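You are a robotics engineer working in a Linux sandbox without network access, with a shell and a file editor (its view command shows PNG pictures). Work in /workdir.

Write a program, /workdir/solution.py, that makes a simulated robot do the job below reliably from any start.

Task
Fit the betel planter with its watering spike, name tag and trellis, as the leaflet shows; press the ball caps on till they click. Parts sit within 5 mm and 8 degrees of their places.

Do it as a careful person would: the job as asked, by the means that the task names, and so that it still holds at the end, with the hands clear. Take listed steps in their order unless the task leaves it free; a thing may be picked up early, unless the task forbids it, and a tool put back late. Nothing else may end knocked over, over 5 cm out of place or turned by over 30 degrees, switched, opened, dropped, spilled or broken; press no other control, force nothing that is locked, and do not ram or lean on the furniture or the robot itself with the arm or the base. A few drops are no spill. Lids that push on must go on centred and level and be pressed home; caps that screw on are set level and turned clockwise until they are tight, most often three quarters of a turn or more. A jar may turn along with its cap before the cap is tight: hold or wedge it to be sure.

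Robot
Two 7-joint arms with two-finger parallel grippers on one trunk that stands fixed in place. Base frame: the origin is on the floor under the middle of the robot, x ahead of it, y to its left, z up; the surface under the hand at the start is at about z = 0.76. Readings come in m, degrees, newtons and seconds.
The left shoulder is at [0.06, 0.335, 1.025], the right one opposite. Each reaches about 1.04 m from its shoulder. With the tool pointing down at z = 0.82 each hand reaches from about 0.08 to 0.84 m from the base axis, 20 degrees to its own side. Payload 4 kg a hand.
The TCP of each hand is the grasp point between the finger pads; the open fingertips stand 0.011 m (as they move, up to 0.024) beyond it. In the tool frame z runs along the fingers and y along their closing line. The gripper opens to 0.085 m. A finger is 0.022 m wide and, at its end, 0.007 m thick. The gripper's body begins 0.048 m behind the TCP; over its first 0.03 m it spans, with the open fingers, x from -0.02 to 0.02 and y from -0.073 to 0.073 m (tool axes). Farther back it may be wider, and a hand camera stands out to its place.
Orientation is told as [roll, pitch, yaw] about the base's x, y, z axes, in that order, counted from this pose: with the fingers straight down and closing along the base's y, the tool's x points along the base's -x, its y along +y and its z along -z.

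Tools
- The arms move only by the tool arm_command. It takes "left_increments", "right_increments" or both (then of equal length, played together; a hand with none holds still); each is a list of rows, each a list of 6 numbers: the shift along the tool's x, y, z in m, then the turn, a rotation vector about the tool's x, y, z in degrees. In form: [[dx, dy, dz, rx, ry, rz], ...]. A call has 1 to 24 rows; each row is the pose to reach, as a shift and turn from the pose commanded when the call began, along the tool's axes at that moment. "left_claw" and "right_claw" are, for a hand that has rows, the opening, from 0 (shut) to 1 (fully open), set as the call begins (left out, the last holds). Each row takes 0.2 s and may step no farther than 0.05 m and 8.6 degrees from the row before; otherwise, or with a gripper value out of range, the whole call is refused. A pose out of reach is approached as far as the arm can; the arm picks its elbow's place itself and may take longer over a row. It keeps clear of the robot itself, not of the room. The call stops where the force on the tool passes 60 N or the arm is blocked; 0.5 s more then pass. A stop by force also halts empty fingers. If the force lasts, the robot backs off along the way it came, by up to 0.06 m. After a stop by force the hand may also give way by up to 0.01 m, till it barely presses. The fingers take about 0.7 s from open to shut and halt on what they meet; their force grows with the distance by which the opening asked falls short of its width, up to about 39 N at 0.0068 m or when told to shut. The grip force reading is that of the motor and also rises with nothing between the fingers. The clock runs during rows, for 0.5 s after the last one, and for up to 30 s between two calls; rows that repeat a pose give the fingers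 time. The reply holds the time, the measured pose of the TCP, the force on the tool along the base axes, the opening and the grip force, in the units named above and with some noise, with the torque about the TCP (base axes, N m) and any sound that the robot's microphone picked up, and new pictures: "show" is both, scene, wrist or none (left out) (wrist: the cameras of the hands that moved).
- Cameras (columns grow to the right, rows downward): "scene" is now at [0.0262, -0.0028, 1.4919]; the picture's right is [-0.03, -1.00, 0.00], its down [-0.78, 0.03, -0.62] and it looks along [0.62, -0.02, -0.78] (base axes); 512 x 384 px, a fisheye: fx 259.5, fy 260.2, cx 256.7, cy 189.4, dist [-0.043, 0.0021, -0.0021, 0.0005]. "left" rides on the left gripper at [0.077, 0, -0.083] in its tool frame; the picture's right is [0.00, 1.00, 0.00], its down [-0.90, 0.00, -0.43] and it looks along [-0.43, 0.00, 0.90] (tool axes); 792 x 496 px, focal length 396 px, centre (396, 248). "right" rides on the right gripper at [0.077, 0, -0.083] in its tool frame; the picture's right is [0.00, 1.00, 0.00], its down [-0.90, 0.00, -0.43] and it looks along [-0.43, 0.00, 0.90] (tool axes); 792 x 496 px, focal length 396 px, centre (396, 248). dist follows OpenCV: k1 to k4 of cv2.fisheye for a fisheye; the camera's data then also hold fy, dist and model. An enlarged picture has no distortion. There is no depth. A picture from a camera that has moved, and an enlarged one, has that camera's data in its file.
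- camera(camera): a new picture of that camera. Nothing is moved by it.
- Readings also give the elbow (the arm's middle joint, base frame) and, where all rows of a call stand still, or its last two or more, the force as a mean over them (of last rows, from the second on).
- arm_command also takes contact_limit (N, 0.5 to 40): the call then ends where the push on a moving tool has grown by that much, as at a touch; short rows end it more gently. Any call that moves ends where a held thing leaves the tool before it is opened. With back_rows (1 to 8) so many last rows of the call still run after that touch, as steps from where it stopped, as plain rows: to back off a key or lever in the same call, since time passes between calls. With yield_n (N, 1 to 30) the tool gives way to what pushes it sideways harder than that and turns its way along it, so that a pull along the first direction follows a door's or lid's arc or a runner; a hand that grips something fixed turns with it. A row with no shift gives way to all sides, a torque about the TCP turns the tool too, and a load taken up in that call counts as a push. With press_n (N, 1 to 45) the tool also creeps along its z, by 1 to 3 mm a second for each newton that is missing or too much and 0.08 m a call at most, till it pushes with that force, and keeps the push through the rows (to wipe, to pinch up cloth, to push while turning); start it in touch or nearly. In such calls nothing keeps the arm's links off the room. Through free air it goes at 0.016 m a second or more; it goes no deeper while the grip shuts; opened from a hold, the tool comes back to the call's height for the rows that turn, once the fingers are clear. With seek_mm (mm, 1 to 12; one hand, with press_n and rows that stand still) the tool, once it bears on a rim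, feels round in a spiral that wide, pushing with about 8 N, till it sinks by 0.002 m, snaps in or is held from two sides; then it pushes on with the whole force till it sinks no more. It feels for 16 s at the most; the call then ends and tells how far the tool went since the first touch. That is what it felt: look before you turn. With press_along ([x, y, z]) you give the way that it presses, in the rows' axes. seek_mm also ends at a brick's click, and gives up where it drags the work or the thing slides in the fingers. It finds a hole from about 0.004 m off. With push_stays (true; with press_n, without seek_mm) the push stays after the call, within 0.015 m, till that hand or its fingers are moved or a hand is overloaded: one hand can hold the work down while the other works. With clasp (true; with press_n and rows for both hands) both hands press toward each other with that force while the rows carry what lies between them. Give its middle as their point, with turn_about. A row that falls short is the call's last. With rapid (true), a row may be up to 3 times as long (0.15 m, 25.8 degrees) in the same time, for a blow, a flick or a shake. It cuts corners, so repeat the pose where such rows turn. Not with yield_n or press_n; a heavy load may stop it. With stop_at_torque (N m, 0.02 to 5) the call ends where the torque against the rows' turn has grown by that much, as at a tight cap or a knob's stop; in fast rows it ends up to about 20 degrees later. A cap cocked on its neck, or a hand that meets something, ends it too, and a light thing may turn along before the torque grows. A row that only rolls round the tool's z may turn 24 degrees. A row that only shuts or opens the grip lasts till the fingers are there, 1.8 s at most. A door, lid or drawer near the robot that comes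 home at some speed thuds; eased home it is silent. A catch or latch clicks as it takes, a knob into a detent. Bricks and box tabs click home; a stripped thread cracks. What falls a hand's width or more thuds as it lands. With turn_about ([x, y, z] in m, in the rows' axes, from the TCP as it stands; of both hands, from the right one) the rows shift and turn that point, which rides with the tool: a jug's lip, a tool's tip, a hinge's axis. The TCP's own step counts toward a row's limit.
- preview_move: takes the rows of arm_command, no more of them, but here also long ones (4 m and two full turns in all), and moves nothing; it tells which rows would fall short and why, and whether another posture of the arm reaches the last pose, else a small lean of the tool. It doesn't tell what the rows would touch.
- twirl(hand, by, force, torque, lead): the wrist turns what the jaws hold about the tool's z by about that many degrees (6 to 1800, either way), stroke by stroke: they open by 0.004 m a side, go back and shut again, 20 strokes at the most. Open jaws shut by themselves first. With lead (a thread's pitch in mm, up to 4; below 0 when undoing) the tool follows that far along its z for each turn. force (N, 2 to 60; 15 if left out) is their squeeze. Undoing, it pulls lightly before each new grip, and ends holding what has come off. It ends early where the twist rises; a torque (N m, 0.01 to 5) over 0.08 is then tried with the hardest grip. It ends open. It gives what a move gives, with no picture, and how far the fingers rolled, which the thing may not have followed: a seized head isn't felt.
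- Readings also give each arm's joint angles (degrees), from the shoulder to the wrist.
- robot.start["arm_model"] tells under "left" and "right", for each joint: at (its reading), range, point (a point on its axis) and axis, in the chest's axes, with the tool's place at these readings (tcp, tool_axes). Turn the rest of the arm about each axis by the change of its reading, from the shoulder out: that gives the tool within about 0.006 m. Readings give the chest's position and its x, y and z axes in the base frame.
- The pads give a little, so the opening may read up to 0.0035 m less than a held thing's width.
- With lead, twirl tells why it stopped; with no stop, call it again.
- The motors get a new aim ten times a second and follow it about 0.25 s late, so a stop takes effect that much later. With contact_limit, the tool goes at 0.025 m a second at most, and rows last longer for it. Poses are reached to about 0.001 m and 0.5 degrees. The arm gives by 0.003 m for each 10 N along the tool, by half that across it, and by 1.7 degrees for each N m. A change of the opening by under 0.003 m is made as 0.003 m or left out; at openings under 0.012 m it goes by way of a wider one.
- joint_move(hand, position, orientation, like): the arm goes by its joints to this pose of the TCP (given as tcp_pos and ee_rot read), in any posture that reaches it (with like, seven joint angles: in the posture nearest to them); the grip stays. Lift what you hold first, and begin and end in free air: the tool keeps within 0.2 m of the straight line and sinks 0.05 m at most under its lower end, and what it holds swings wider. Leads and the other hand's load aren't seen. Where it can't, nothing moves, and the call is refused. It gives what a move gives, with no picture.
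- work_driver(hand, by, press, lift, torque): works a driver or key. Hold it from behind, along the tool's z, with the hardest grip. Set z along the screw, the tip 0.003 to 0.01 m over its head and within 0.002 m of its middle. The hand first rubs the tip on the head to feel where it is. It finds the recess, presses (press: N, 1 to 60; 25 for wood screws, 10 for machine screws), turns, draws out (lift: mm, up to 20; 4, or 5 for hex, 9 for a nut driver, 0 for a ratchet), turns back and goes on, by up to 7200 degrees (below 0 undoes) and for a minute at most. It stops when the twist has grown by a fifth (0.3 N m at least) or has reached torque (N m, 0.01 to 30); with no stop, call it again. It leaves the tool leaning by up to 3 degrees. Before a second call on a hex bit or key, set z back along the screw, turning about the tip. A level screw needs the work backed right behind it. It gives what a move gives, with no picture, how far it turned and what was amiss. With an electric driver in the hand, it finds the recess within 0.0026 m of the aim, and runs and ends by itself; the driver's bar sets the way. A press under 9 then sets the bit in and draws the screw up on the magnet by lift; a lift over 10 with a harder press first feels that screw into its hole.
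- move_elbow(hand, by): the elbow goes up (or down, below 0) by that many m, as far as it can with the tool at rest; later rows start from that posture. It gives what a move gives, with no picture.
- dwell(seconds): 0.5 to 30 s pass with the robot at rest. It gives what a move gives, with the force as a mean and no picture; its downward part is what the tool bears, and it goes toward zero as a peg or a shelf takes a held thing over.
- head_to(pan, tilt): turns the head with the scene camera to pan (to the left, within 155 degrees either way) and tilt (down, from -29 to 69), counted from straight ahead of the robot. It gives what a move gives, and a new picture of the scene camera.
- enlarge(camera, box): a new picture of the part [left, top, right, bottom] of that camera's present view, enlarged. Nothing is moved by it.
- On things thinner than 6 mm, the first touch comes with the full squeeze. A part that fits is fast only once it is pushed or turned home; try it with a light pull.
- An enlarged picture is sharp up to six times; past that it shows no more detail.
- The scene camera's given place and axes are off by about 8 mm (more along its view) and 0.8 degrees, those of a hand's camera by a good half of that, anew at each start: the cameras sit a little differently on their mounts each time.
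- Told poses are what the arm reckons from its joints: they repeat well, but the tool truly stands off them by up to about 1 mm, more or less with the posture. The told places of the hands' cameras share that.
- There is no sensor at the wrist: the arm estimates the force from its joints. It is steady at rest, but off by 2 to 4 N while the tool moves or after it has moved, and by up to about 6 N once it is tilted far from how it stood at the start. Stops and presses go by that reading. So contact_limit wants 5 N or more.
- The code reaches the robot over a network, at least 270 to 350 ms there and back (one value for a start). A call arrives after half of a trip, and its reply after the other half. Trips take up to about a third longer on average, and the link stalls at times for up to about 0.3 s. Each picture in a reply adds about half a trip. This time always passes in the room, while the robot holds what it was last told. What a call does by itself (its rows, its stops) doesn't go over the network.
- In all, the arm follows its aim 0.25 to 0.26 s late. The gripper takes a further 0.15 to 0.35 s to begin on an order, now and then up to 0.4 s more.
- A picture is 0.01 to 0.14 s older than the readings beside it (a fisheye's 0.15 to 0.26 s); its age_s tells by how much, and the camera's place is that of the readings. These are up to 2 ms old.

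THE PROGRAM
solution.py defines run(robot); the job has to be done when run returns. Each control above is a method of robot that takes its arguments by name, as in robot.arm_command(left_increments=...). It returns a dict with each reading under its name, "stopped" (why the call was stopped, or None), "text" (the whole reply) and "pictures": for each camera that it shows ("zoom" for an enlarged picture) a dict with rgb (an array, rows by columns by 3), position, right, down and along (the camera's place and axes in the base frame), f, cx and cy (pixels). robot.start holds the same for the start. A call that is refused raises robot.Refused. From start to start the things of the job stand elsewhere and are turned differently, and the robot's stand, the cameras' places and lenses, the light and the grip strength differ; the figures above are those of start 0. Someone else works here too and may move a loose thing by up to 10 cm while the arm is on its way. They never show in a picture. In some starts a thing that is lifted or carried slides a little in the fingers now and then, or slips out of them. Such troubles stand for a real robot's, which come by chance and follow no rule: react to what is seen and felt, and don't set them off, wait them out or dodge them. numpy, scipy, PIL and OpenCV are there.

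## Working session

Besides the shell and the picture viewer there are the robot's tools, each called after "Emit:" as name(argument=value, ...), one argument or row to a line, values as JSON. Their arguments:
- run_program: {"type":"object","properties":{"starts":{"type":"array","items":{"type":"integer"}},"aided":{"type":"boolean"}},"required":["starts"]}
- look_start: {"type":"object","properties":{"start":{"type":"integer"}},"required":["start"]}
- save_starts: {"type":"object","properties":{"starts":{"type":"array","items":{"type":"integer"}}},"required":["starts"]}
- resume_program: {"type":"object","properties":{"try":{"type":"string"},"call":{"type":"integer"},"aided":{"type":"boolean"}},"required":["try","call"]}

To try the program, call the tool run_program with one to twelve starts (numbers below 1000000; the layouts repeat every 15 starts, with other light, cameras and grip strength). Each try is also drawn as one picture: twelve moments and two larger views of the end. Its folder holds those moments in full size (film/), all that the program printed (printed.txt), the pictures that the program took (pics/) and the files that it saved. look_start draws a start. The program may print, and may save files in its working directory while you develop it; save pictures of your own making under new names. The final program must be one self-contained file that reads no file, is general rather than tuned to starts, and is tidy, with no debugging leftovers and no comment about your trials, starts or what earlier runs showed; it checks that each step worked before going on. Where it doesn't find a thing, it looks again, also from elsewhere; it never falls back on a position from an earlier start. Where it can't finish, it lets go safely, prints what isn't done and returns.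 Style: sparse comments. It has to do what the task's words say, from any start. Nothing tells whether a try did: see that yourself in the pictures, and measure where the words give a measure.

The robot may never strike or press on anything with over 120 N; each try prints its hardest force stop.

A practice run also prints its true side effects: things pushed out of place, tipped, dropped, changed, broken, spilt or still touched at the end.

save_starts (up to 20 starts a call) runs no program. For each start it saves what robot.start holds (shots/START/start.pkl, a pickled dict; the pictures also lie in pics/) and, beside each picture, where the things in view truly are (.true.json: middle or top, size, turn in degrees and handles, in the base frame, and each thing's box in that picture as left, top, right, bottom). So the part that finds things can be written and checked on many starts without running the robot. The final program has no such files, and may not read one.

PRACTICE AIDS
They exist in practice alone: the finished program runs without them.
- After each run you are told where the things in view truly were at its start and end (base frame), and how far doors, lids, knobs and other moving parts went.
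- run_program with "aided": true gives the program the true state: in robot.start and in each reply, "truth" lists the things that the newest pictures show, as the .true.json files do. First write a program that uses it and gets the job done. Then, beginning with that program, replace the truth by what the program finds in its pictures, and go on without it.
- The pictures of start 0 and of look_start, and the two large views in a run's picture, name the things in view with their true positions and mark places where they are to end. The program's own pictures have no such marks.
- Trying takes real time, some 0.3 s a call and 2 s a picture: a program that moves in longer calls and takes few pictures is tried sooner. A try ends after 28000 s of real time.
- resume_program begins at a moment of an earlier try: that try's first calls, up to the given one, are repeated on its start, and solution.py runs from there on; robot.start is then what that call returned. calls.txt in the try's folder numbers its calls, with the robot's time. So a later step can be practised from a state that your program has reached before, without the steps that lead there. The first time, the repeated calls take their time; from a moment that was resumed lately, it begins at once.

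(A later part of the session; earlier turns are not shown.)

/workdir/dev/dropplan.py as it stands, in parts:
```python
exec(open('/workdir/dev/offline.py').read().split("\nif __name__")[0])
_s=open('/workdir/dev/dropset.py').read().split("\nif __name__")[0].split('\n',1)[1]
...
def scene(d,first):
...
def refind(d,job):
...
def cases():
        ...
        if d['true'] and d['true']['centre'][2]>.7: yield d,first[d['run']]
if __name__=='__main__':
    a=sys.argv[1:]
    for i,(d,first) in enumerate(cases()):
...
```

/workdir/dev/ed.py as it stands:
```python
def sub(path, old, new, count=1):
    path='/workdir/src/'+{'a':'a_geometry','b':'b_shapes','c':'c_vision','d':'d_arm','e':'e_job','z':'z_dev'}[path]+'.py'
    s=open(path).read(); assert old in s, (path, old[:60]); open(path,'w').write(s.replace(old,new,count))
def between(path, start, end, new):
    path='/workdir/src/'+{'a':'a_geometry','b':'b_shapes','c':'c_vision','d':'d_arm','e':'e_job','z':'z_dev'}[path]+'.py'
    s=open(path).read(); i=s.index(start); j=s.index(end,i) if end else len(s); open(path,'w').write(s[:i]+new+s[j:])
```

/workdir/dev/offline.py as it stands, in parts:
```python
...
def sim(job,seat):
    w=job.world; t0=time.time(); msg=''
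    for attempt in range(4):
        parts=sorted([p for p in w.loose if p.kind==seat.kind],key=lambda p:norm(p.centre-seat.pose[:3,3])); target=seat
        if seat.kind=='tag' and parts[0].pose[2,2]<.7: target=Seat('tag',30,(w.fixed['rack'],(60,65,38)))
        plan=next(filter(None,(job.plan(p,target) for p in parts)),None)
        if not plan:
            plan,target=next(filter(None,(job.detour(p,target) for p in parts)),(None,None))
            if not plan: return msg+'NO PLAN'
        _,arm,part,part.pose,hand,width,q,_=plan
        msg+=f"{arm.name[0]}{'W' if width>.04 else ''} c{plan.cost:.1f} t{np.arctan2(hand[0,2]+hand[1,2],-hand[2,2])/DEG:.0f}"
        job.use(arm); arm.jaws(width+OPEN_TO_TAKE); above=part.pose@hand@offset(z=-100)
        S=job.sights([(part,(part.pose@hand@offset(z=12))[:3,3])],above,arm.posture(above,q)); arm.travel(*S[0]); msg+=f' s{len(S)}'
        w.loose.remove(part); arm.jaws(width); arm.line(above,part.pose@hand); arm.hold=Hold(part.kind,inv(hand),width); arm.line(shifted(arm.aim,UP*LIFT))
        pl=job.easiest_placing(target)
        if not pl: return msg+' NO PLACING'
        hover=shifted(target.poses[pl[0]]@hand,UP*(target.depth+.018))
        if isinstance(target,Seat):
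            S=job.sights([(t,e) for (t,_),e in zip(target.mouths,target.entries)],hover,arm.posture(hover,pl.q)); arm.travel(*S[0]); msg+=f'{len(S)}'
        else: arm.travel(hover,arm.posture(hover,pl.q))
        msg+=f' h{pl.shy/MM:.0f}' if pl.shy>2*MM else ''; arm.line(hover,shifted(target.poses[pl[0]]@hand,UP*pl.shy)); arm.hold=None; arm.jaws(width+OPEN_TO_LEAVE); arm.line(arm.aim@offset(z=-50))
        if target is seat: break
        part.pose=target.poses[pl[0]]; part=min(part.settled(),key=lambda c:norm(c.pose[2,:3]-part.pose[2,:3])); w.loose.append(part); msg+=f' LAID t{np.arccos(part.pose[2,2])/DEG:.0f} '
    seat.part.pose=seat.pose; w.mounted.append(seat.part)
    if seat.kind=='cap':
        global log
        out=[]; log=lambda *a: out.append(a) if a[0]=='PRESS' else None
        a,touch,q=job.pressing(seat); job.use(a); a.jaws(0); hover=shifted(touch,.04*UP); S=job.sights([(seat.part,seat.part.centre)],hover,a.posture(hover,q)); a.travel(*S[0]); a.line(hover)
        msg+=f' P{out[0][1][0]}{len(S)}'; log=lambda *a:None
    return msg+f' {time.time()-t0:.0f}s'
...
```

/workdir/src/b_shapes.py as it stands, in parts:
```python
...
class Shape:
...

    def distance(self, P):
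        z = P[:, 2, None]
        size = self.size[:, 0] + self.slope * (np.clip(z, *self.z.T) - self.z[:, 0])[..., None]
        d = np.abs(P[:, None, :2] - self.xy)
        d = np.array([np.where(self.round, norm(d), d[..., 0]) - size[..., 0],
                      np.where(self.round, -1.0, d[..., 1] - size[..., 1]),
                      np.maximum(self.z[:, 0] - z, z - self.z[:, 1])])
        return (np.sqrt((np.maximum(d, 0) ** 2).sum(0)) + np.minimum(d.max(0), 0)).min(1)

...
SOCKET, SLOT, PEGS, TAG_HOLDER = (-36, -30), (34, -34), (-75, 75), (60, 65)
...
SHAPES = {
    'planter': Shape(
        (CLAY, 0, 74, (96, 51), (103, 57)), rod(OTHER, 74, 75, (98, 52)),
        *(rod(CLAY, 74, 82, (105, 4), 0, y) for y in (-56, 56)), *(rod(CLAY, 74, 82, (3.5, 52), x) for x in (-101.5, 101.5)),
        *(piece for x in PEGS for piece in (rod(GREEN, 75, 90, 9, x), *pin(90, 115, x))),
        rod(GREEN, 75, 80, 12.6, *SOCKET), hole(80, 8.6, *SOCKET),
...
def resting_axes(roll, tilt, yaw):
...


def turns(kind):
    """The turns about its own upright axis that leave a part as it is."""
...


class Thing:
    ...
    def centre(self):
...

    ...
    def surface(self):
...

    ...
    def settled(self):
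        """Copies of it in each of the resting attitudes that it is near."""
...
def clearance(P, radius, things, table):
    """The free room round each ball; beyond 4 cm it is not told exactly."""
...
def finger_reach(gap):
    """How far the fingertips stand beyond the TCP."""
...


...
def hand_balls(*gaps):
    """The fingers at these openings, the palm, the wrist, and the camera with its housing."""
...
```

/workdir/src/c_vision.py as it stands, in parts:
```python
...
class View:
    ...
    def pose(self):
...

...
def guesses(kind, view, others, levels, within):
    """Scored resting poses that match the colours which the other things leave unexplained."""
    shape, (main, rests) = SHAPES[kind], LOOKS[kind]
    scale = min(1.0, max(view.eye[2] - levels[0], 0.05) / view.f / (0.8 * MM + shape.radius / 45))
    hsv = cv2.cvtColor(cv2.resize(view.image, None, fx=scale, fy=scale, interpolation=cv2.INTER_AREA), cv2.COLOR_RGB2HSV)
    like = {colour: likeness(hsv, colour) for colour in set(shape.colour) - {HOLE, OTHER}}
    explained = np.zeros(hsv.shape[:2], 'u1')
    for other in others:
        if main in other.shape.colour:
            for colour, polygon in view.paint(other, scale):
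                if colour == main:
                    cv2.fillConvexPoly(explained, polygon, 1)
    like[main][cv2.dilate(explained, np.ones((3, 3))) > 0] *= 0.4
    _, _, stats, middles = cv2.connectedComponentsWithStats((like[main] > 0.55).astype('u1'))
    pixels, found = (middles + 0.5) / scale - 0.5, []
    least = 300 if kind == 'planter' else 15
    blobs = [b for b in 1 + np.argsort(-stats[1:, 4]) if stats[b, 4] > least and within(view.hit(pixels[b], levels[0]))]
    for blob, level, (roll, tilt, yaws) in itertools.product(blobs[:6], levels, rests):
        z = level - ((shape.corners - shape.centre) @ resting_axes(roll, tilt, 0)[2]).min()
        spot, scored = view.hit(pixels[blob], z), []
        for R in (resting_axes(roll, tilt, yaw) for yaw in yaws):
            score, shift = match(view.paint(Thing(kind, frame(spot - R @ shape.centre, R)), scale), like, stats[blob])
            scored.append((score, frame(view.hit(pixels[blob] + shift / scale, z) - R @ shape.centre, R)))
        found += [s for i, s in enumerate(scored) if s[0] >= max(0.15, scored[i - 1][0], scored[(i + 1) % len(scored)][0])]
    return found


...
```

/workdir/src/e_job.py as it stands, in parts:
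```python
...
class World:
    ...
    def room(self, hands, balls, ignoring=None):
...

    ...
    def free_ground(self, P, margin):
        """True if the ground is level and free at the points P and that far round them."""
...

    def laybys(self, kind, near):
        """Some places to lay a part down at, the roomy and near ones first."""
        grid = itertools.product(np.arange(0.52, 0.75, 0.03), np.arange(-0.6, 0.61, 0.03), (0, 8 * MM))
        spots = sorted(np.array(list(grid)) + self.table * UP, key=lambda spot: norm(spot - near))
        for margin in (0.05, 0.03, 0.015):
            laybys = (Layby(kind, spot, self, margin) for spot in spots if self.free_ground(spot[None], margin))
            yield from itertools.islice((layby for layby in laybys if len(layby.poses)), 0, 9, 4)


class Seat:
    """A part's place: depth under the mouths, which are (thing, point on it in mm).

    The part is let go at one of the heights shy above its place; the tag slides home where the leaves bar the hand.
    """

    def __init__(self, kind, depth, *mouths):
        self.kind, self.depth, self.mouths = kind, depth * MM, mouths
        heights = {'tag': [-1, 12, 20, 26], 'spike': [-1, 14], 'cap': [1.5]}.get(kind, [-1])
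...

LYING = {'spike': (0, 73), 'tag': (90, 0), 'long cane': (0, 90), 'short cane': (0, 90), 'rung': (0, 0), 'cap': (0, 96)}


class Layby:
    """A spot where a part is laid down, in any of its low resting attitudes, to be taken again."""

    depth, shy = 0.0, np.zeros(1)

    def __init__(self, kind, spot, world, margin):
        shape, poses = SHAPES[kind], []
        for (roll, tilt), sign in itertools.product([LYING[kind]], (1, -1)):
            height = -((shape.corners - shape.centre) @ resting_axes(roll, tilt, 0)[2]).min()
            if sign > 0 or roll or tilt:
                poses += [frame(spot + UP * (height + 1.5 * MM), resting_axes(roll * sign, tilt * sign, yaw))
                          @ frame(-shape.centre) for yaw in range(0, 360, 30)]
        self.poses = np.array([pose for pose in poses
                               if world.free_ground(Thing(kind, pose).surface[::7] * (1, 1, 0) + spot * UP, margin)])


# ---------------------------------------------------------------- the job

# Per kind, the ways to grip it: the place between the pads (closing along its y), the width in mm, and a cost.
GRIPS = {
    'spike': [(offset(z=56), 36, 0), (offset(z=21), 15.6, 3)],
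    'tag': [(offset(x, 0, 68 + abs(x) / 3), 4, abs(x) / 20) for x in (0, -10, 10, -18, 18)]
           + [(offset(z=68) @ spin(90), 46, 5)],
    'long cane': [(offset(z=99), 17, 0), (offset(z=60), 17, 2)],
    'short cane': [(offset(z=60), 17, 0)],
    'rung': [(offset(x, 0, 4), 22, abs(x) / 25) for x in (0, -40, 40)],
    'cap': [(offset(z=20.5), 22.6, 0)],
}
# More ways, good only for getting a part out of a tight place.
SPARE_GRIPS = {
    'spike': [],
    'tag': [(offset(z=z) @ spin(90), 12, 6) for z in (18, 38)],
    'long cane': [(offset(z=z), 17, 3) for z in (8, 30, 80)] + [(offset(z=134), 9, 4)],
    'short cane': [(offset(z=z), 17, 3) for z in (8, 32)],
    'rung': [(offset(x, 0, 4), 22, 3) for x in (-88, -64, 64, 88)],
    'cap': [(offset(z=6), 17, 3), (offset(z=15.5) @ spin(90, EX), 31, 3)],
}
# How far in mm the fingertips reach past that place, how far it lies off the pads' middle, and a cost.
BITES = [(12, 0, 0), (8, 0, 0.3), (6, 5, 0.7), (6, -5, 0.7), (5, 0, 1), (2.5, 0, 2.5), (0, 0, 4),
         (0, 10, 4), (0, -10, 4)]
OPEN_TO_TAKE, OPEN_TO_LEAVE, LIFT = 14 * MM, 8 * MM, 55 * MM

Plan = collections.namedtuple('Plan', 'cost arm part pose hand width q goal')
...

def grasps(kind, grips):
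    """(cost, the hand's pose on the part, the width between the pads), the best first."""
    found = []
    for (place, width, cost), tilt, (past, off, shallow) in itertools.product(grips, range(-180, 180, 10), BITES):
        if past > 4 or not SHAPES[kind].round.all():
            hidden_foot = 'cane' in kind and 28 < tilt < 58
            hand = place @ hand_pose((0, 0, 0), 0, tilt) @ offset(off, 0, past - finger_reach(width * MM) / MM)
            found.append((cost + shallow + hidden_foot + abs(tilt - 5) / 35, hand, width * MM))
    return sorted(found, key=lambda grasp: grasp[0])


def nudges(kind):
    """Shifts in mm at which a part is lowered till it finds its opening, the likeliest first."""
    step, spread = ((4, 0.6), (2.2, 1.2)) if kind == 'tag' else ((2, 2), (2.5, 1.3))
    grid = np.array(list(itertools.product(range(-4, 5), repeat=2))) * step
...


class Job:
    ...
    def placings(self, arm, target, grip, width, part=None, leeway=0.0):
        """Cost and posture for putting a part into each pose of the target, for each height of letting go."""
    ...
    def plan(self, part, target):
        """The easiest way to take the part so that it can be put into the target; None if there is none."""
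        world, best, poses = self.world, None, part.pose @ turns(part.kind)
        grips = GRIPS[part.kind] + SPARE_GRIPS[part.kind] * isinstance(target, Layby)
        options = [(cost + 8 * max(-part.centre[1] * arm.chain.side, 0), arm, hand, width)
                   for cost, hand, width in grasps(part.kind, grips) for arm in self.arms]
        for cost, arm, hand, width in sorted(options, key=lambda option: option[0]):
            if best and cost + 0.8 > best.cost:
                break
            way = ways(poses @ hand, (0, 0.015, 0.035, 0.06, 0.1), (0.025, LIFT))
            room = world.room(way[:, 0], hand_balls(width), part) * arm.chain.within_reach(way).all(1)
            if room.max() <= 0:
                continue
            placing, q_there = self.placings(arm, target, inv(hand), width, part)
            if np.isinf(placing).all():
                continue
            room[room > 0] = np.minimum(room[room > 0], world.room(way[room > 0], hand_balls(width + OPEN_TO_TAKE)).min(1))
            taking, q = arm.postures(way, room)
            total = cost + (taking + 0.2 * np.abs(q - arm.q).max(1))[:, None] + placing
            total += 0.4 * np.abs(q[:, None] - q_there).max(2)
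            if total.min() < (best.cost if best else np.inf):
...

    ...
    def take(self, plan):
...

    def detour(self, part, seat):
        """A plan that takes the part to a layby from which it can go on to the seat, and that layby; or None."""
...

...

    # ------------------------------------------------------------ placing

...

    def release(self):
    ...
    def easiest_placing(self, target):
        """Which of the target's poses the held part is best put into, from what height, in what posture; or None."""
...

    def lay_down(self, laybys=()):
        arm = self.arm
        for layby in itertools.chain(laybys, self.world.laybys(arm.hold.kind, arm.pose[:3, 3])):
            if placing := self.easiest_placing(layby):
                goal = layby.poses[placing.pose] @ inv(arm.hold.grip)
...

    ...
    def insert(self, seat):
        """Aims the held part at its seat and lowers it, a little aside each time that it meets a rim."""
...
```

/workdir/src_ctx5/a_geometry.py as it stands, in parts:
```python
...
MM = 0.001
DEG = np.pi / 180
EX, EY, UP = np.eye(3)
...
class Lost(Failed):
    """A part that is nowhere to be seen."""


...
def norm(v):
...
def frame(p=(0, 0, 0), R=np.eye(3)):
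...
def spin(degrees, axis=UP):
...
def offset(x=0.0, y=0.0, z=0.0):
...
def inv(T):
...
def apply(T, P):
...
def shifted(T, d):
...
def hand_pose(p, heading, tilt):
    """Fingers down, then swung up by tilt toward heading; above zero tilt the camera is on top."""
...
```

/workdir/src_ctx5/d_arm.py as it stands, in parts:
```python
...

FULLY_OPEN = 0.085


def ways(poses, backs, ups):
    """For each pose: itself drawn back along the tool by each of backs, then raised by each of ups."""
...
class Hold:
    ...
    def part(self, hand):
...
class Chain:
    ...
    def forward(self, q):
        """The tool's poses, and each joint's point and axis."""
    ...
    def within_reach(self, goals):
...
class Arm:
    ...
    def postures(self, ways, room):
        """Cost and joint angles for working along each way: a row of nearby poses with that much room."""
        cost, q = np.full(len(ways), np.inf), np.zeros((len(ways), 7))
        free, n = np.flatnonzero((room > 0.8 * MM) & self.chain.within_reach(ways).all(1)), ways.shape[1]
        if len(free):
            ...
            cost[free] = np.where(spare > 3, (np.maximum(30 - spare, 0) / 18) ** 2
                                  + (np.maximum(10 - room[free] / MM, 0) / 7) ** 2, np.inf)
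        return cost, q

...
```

View /tmp/s.png

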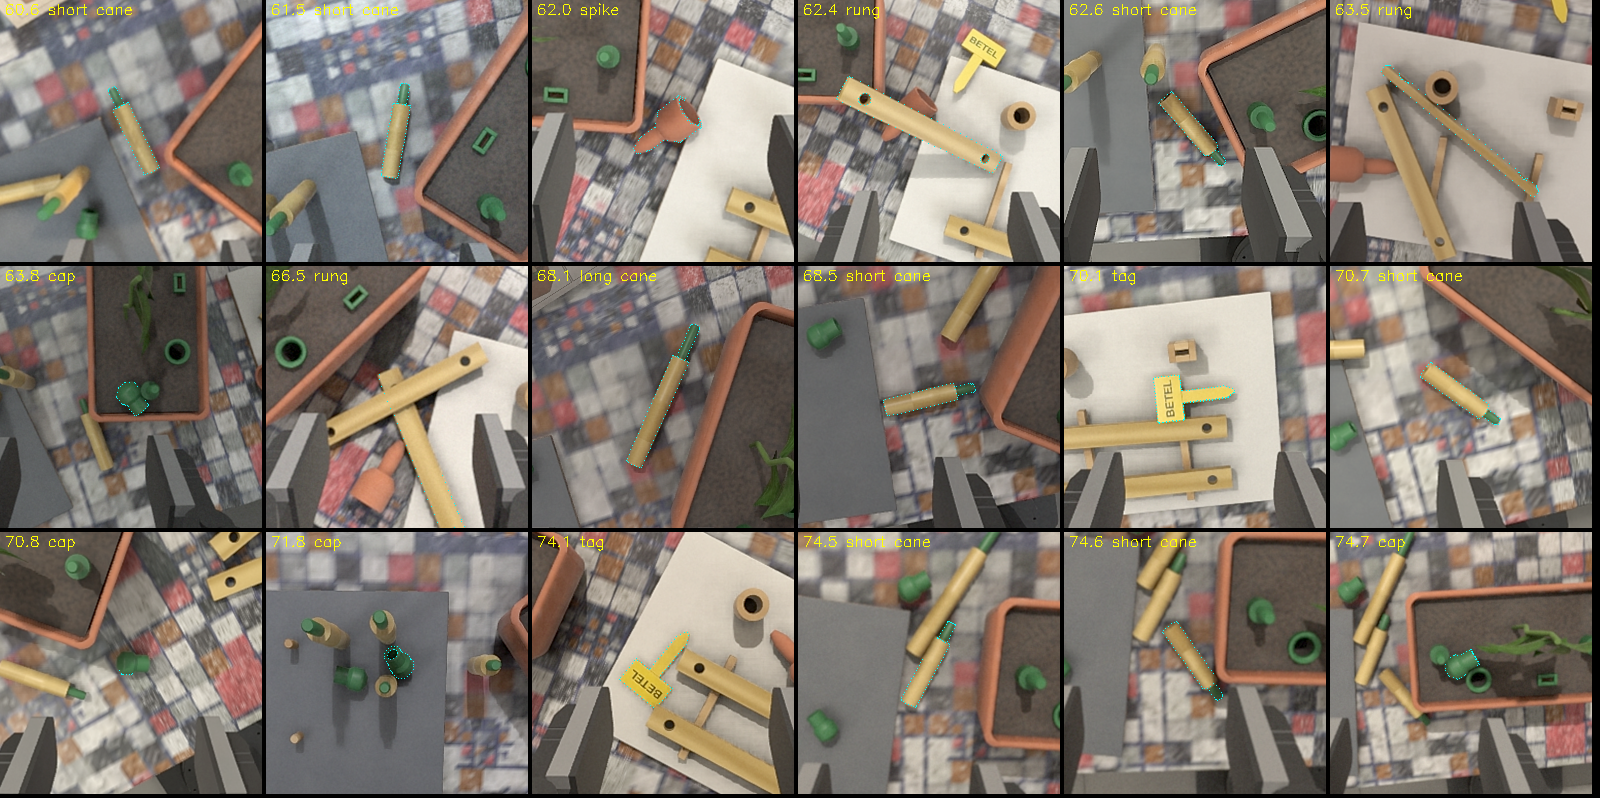

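```bash
cd /workdir && cat > /tmp/diag.py <<'EOF'
exec(open('/workdir/dev/dropplan.py').read().rsplit("\nif __name__",1)[0])
class Anywhere(Layby):
    def __init__(s,part): s.poses=shifted(part.pose,.3*UP)[None]
for d,first in cases():
    if d['name'] not in sys.argv[1:]: continue
    job,seat=scene(d,first); w=job.world; part=refind(d,job)[0]; w.loose.append(part)
    poses=part.pose@turns(part.kind); rows=[]
    for cost,hand,width in grasps(part.kind,GRIPS[part.kind]+SPARE_GRIPS[part.kind]):
        way=ways(poses@hand,(0,.015,.035,.06,.1),(.025,LIFT))
        r0=w.room(way[:,0],hand_balls(width),part)
        for i in np.flatnonzero(r0>-.004):
            r1=w.room(way[i],hand_balls(width+OPEN_TO_TAKE)); rows.append((min(r0[i],r1.min()),r0[i],r1,way[i],width))
    rows.sort(key=lambda r:-r[0]); ok=[r for r in rows if r[0]>.0008]
    reach=[min(a.postures(r[3][None],np.array([.01]))[0][0] for a in job.arms) for r in ok[:60]]
    lb=list(w.laybys(part.kind,part.centre))
    print(d['name'],d['kind'],'zmin',round((part.surface[:,2].min()-w.table)/MM,1),'free grasps',len(ok),'reachable',int(np.isfinite(reach).sum()),'laybys',[len(l.poses) for l in lb])
    for r in rows[:2]:
        k=r[2].argmin(); B=hand_balls(r[4]+OPEN_TO_TAKE); P=apply(r[3][k],B[:,:3])
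        per={t.kind:round(float(clearance(P,B[:,3],[t],0).min()/MM),1) for t in w.things if clearance(P,B[:,3],[t],0).min()<.006}
        print('     ',round(r[1]/MM,1),(r[2]/MM).round(0),per,'tool',r[3][0][:3,2])
EOF
(timeout 500 python /tmp/diag.py 60.6 61.5 62.0 62.4 62.6 63.8 68.1 > /tmp/d1.txt 2>&1 &); timeout 500 python /tmp/diag.py 70.1 70.7 70.8 74.1 74.5 74.6 74.7 > /tmp/d2.txt 2>&1; sleep 20; cat /tmp/d1.txt /tmp/d2.txt
```

```text
60.6 short cane zmin -0.9 free grasps 0 reachable 0 laybys [1, 6, 9, 8]
      0.5 [ 1.  9. 15. 26. 36. 14. 25.] {'stand': 0.5} tool [-0. -0. -1.]
      0.5 [ 1.  7.  2.  6. 11.  3.  4.] {'stand': 0.5} tool [-0. -0. -1.]
61.5 short cane zmin -0.2 free grasps 0 reachable 0 laybys [3, 4, 1, 4, 8]
      -0.9 [-2.  5. 15. 27. 46.  4. 13.] {'planter': -0.4} tool [-0.1  -0.24 -0.97]
      -0.9 [-2.  5. 15. 27. 46.  4. 13.] {'planter': -0.4} tool [-0.1  -0.24 -0.97]
62.0 spike zmin 1.1 free grasps 24 reachable 0 laybys [17, 8, 4, 14, 24, 24, 2, 24, 4]
      7.2 [ 7.  8. 15. 17. 11.  4.  7.] {'planter': 4.1} tool [-0.56  0.09 -0.82]
      7.2 [ 7.  8. 15. 26. 36.  4.  7.] {'planter': 4.1} tool [-0.56  0.09 -0.82]
62.4 rung zmin 7.4 free grasps 903 reachable 60 laybys [1, 1, 2, 2]
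      18.9 [ 7. 14. 29. 50. 65. 19. 43.] {} tool [ 0.21  0.85 -0.48]
      28.0 [ 7. 14. 29. 50. 65. 19. 43.] {} tool [ 0.18 -0.01 -0.98]
62.6 short cane zmin 0.5 free grasps 0 reachable 0 laybys [2, 12, 1, 1, 9, 4, 2, 4, 4]
      -2.3 [-4. -0. 11. 25. 43. -1.  6.] {'planter': -3.0, 'stand': -3.7} tool [-0.4  -0.54 -0.74]
      -2.3 [-4. -1.  8. 25. 43. -1.  6.] {'planter': -3.0, 'stand': -3.7} tool [-0.4  -0.54 -0.74]
63.8 cap zmin 74.8 free grasps 0 reachable 0 laybys [24, 9, 8, 24, 10, 24, 6, 24, 24]
      -3.8 [-7.  2. 13. 26. 75. 11. 13.] {'planter': -6.5} tool [ 0.4  -0.85 -0.35]
      -3.8 [-7.  2. 13. 26. 75. 11. 13.] {'planter': -6.5} tool [ 0.4  -0.85 -0.35]
68.1 long cane zmin 0.4 free grasps 0 reachable 0 laybys [4, 2, 6, 8]
      -0.3 [-1. 11. 21. 34. 53.  9. 19.] {'planter': 4.9} tool [-0.17 -0.19 -0.97]
      -0.3 [-1. 11. 21. 34. 53.  9. 19.] {'planter': 4.9} tool [-0.17 -0.19 -0.97]
70.1 tag zmin 8.0 free grasps 14 reachable 0 laybys [1, 1, 1, 5, 11, 6, 23]
      6.0 [ 3.  9. 16. 26. 43. 12. 34.] {'rack': 2.9, 'rung': 2.8} tool [-0.19  0.9  -0.39]
      6.3 [ 3.  6. 14. 34. 55. 11. 35.] {'rack': 2.7, 'rung': 3.1} tool [-0.26  0.81 -0.52]
70.7 short cane zmin 0.2 free grasps 0 reachable 0 laybys [8, 4, 5, 1, 4, 5]
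      -0.5 [-2. 11. 27. 49. 67. 14. 34.] {} tool [ 0.16 -0.2  -0.97]
      -0.5 [-2. 11. 27. 49. 67. 14. 34.] {} tool [ 0.16 -0.2  -0.97]
70.8 cap zmin -0.1 free grasps 0 reachable 0 laybys [24, 2, 24, 4, 4, 4, 1, 24, 24]
      -0.6 [-1.  8. 23. 39. 68.  4.  0.] {} tool [ 0.66 -0.31 -0.69]
      -0.6 [-1.  8. 23. 39. 68.  4.  0.] {} tool [ 0.66 -0.31 -0.69]
74.1 tag zmin 6.5 free grasps 0 reachable 0 laybys [1, 1, 2, 2, 1, 13, 8]
      0.1 [ 0.  0. 17. 41. 81.  9. 38.] {'rung': 0.0} tool [-0.16  0.06 -0.98]
      0.1 [ 0.  0. 17. 41. 81.  9. 38.] {'rung': 0.0} tool [-0.16  0.06 -0.98]
74.5 short cane zmin 0.7 free grasps 0 reachable 0 laybys [4, 2, 1, 4, 4, 5, 24]
      0.8 [ 1.  8. 15. 25. 45.  2.  9.] {'planter': 4.1, 'stand': 3.9} tool [ 0.68 -0.36 -0.64]
      0.9 [-0.  7. 16. 29. 61.  8. 15.] {'planter': 3.7, 'stand': -0.4} tool [ 0.44 -0.23 -0.87]
74.6 short cane zmin 0.6 free grasps 0 reachable 0 laybys [4, 1, 1, 4, 5, 5, 5]
      0.7 [ 1.  8. 15. 28. 45.  2.  7.] {'planter': 3.2} tool [-0.54 -0.35 -0.77]
      0.7 [ 1.  8. 18. 32. 50.  7.  8.] {} tool [-0.64 -0.41 -0.64]
74.7 cap zmin 76.5 free grasps 0 reachable 0 laybys [7, 14, 4, 24, 24, 24, 1, 2, 24]
```

```bash
cd /workdir && python - <<'EOF'
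exec(open('dev/ed.py').read())
# brushing allowed at a high cost
sub('d',"FULLY_OPEN = 0.085\n","FULLY_OPEN = 0.085\nBRUSH = -2 * MM  # room that is accepted as a last resort\n")
sub('d',"(room > 0.8 * MM) & self.chain","(room > BRUSH) & self.chain")
sub('d',"+ (np.maximum(10 - room[free] / MM, 0) / 7) ** 2, np.inf)","+ (np.maximum(10 - room[free] / MM, 0) / 7) ** 2 + 9 * (room[free] < 0.8 * MM), np.inf)")
between('e',"# Per kind, the ways to grip it","OPEN_TO_TAKE, OPEN",'''# Per kind, the ways to grip it: the place between the pads (closing along its y), the width in mm, and a cost.
GRIPS = {
    'spike': [(offset(z=56), 36, 0), (offset(z=21), 15.6, 3)],
    'tag': [(offset(x, 0, 68 + abs(x) / 3), 4, abs(x) / 20) for x in (0, -10, 10, -18, 18)]
           + [(offset(z=68) @ spin(90), 46, 5)],
    'long cane': [(offset(z=99), 17, 0), (offset(z=60), 17, 2)],
    'short cane': [(offset(z=60), 17, 0)],
    'rung': [(offset(x, 0, 4), 22, abs(x) / 25) for x in (0, -40, 40)],
    'cap': [(offset(z=20.5), 22.6, 0)],
}
# More ways, good only for getting a part out of an awkward place.
SPARE_GRIPS = {
    'spike': [],
    'tag': [(offset(z=z) @ spin(90), 12, 6) for z in (14, 38)],
    'long cane': [(offset(z=z), 17, 3) for z in (8, 30, 80)] + [(offset(z=134), 9, 4)],
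    'short cane': [(offset(z=z), 17, 3) for z in (8, 32)] + [(offset(z=83), 9, 4)],
    'rung': [(offset(x, 0, 4), 22, 3) for x in (-88, -64, 64, 88)]
            + [(offset(x, 0, 4) @ spin(90, EX), 8, 5) for x in (-50, 0, 50)],
    'cap': [(offset(z=6), 17, 3), (offset(z=15.5) @ spin(90, EX), 31, 3)],
}
# How far in mm the fingertips reach past that place, how far it lies off the pads' middle, and a cost.
BITES = [(12, 0, 0), (8, 0, 0.3), (6, 5, 0.7), (6, -5, 0.7), (5, 0, 1), (2.5, 0, 2.5), (2, 6, 3), (2, -6, 3),
         (0, 0, 4), (0, 10, 4), (0, -10, 4)]
''')
between('e',"def grasps(kind, grips):","def nudges(",'''def grasps(kind, spare):
    """(cost, the hand's pose on the part, the width between the pads)."""
    grips = GRIPS[kind] + SPARE_GRIPS[kind] * spare
    for (place, width, cost), tilt, (past, off, shallow) in itertools.product(grips, range(-180, 180, 10), BITES):
        # The pads have to reach past a round part's axis, at a pinch only with one corner.
        corner = past * abs(np.sin(tilt * DEG)) + (11 - abs(off)) * abs(np.cos(tilt * DEG))
        if past > 4 or not SHAPES[kind].round.all() or (spare and corner > 3.5):
            hidden_foot = 'cane' in kind and 28 < tilt < 58
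            hand = place @ hand_pose((0, 0, 0), 0, tilt) @ offset(off, 0, past - finger_reach(width * MM) / MM)
            yield cost + shallow + hidden_foot + abs(tilt - 5) / 35, hand, width * MM


''')
between('e',"        grips = GRIPS[part.kind] + SPARE","            taking, q = arm.postures",'''        options = [(cost + 8 * max(-part.centre[1] * arm.chain.side, 0), arm, hand, width)
                   for cost, hand, width in grasps(part.kind, isinstance(target, Layby)) for arm in self.arms]
        for cost, arm, hand, width in sorted(options, key=lambda option: option[0]):
            if best and cost + 0.8 > best.cost:
                break
            way = ways(poses @ hand, (0, 0.015, 0.035, 0.06, 0.1), (0.025, LIFT))
            room = np.where(arm.chain.within_reach(way).all(1), world.room(way[:, 0], hand_balls(width), part), -1)
            free = room > BRUSH
            if free.any():
                room[free] = np.minimum(room[free], world.room(way[free], hand_balls(width + OPEN_TO_TAKE)).min(1))
            if room.max() <= BRUSH or (best and cost + 9 * (room.max() < 0.8 * MM) > best.cost):
                continue
            placing, q_there = self.placings(arm, target, inv(hand), width, part)
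            if np.isinf(placing).all():
                continue
''')
between('e',"    def laybys(self, kind, near):","class Seat:",'''    def laybys(self, part):
        """Some places to lay the part down at: the rails for a rung, then the roomy and near ones."""
        if part.kind == 'rung' and 'rack' in self.fixed:
            others = [other for other in self.loose if other is not part]
            rails = [self.fixed['rack'].pose @ offset(0, y, 19.5) @ turned for y in (-10, -70) for turned in turns('rung')]
            yield Layby([pose for pose in rails if clearance(Thing('rung', pose).surface, 0, others, 0).min() > 0.015])
        grid = itertools.product(np.arange(0.52, 0.75, 0.03), np.arange(-0.6, 0.61, 0.03), (0, 8 * MM))
        spots = sorted(np.array(list(grid)) + self.table * UP, key=lambda spot: norm(spot - part.centre))
        for margin in (0.05, 0.03, 0.015):
            choices = ([pose for pose in lying_poses(part.kind, spot)
                        if self.free_ground(Thing(part.kind, pose).surface[::7] * (1, 1, 0) + spot * UP, margin)]
                       for spot in spots if self.free_ground(spot[None], margin))
            yield from map(Layby, itertools.islice(filter(None, choices), 0, 13, 6))


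''')
between('e',"LYING = {","# ---------------------------------------------------------------- the job",'''class Layby:
    """Poses in which a part may be laid down, to be taken again."""

    depth, shy = 0.0, np.zeros(1)

    def __init__(self, poses):
        self.poses = np.reshape(poses, (-1, 4, 4))


def lying_poses(kind, spot):
    """The ways to lay a part down at a spot; a rung that was taken on edge is set down so that it tips over."""
    tilt = {'spike': 73, 'cap': 96}.get(kind, 90)
    attitudes = {'tag': [(90, 0), (-90, 0)], 'rung': [(0, 0), (55, 0), (-55, 0)]}.get(kind, [(0, tilt), (0, -tilt)])
    shape = SHAPES[kind]
    for R in (resting_axes(*attitude, yaw) for attitude in attitudes for yaw in range(0, 360, 30)):
        yield frame(spot + UP * (1.5 * MM + shape.height(R)), R) @ frame(-shape.centre)


''')
sub('b',"    def distance(self, P):",'''    def height(self, R):
        """Of its centre over the ground that it lies on, turned by R."""
        return -((self.corners - self.centre) @ R[2]).min()

    def distance(self, P):''')
sub('c',"z = level - ((shape.corners - shape.centre) @ resting_axes(roll, tilt, 0)[2]).min()","z = level + shape.height(resting_axes(roll, tilt, 0))")
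between('e',"    def detour(self, part, seat):","    # ------------------------------------------------------------ placing",'''    def detour(self, part, targets):
        """A plan that takes the part to a layby, if possible one from which it can go on to a target, and that layby."""
        first = None
        for layby in self.world.laybys(part):
            for _ in range(min(len(layby.poses), 6)):
                if not (plan := self.plan(part, layby)):
                    break
                pose, layby.poses = layby.poses[plan.goal], np.delete(layby.poses, plan.goal, 0)
                if not targets or any(self.plan(Thing(part.kind, pose), target) for target in targets):
                    return plan, Layby(pose)
                first = first or (plan, Layby(pose))
        return first

    def move_aside(self, part, targets=()):
        """Lays the part down where it is free and easy to take; False if there is no way to."""
        detour = self.detour(part, targets)
        if detour:
            self.take(detour[0])
            self.lay_down(detour[1])
        return bool(detour)

    def fetch(self, seat):
        """Takes a part for the seat; one that lies awkwardly is only put down better."""
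        world, targets = self.world, [seat]
        parts = [part for part in world.loose if part.kind == seat.kind]
        if not parts:
            raise Lost(f'no loose {seat.kind} is to be seen')
        parts.sort(key=lambda part: norm(part.centre - seat.pose[:3, 3]) - part.sure)
        # A fallen tag offers only its edges; back in its holder it can be taken by its faces.
        if seat.kind == 'tag' and parts[0].pose[2, 2] < 0.7 and 'rack' in world.fixed:
            targets.insert(0, Seat('tag', 30, (world.fixed['rack'], (*TAG_HOLDER, 38))))
        for target, part in itertools.product(targets, parts):
            if plan := self.plan(part, target):
                self.take(plan)
                if target is not seat:
                    self.insert(target)
                    self.release()
                return
        if not any(self.move_aside(part, targets) for part in parts):
            self.doubt = parts[0].centre
            raise Lost(f'the {seat.kind} cannot be reached')

''')
sub('a','"""A part that is nowhere to be seen."""','"""A part that is nowhere to be seen or cannot be got at."""')
sub('e',"""    def lay_down(self, laybys=()):
        arm = self.arm
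        for layby in itertools.chain(laybys, self.world.laybys(arm.hold.kind, arm.pose[:3, 3])):
            if placing := self.easiest_placing(layby):""","""    def lay_down(self, *laybys):
        arm = self.arm
        for layby in itertools.chain(laybys, self.world.laybys(arm.hold.part(arm.pose))):
            if len(layby.poses) and (placing := self.easiest_placing(layby)):""")
s=open('dev/offline.py').read()
s=s.replace("job.detour(p,target)","job.detour(p,[target])")
s=s.replace("part=min(part.settled(),key=lambda c:norm(c.pose[2,:3]-part.pose[2,:3]))","part=min(part.settled() or [Thing('rung',part.pose@spin(-np.sign(part.pose[2,1])*55,EX))],key=lambda c:norm(c.pose[2,:3]-part.pose[2,:3]))")
open('dev/offline.py','w').write(s)
s=open('dev/dropplan.py').read()
s=s.replace("if __name__=='__main__':\n    a=","""_r=Arm.route
def route(s,goal,margin):
    r=_r(s,goal,margin)
    if r is None and margin<.01:
        T=s.chain.forward(np.array([s.q,goal]))[0]; B=s.balls
        per=[{t.kind:round(float(clearance(apply(h,B[:,:3]),B[:,3],[t],0).min()/MM),1) for t in s.world.things if clearance(apply(h,B[:,:3]),B[:,3],[t],0).min()<.02} for h in T]
        print('   noroute',bool(s.hold),(s.q/DEG).round(),(goal/DEG).round(),T[:,:3,3].round(2).tolist(),per)
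    return r
Arm.route=route
if __name__=='__main__':
    a=""")
open('dev/dropplan.py','w').write(s)
EOF
(timeout 570 python dev/dropplan.py 60.6 61.5 62.0 62.4 62.6 63.8 68.1 68.5 > /tmp/d1.txt 2>&1 &); timeout 570 python dev/dropplan.py 70.1 70.7 70.8 71.8 74.1 74.5 74.6 > /tmp/d2.txt 2>&1; cat /tmp/d1.txt /tmp/d2.txt
```

```text
60.6 short cane 90 l c14.8 t90 s21 8s T9
61.5 short cane 90 l c16.3 t90 s22 3s T4
62.0 spike 73 r c15.2 t70 s22 6s T7
70.1 tag 88 NO PLAN T52
70.7 short cane 90 l c15.9 t90 s22 3s T4
70.8 cap 78 l c11.1 t90 s2 LAID t96 r c4.3 t-40 s22 Pl2 28s T29
71.8 cap 142 l c16.0 t-90 s22 Pl2 7s T8
74.1 tag 90 rW c25.1 t-90 s2 LAID t90 rW c13.5 t60 s22 LAID t0 r c1.8 t40 s22 20s T21
74.5 short cane 90 l c15.7 t90 s22 3s T4
74.6 short cane 90 l c14.1 t-50 s22 3s T4
```

```bash
cd /workdir; cat /tmp/d1.txt; cat > /tmp/diag2.py <<'EOF'
exec(open('/workdir/dev/dropplan.py').read().rsplit("\nif __name__",1)[0])
_p=Job.plan
def plan(s,part,target):
    t0=time.time(); r=_p(s,part,target)
    print('  plan',type(target).__name__,len(target.poses),(part.centre/MM).round(),'->',(target.poses[0][:3,3]/MM).round(),r and (r.arm.name,round(r.cost,1),(r.hand[:3,3]/MM).round()),f'{time.time()-t0:.0f}s',flush=True); return r
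Job.plan=plan
for d,first in cases():
    if d['name'] not in sys.argv[1:]: continue
    job,seat=scene(d,first); w=job.world; part=refind(d,job)[0]
    for p in w.loose:
        if p.kind==seat.kind: p.kind='other'
    w.loose.append(part); print(part.pose, seat.pose[:3,3])
    print(sim(job,seat))
EOF
(timeout 200 python dev/dropplan.py 62.6 63.8 68.1 68.5 > /tmp/d1.txt 2>&1 &); timeout 200 python /tmp/diag2.py 62.4; cat /tmp/d1.txt
```

```text
60.6 short cane 90 l c14.8 t90 s21 8s T9
61.5 short cane 90 l c16.3 t90 s22 3s T4
62.0 spike 73 r c15.2 t70 s22 6s T7
62.4 rung 30 NO PLAN T119
[[ 0.03  0.97  0.23  0.69]
 [ 0.86 -0.14  0.49 -0.03]
 [ 0.51  0.18 -0.84  0.82]
 [ 0.    0.    0.    1.  ]] [0.71 0.14 0.96]
  plan Seat 2 [688. -28. 820.] -> [707. 144. 960.] None 6s
  plan Layby 2 [688. -28. 820.] -> [ 671. -174.  779.] None 16s
  plan Layby 1 [688. -28. 820.] -> [583. 122. 770.] None 17s
  plan Layby 3 [688. -28. 820.] -> [610.  90. 761.] None 18s
  plan Layby 4 [688. -28. 820.] -> [517.  90. 770.] None 19s
  plan Layby 4 [688. -28. 820.] -> [ 517. -300.  770.] None 20s
  plan Layby 1 [688. -28. 820.] -> [670. -63. 778.] None 19s
  plan Layby 6 [688. -28. 820.] -> [550.  30. 761.] None 22s
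  plan Layby 6 [688. -28. 820.] -> [520. -60. 761.] None 22s
NO PLAN
62.6 short cane 90 NO PLAN T149
62.6 short cane 90 NO PLAN T169
```

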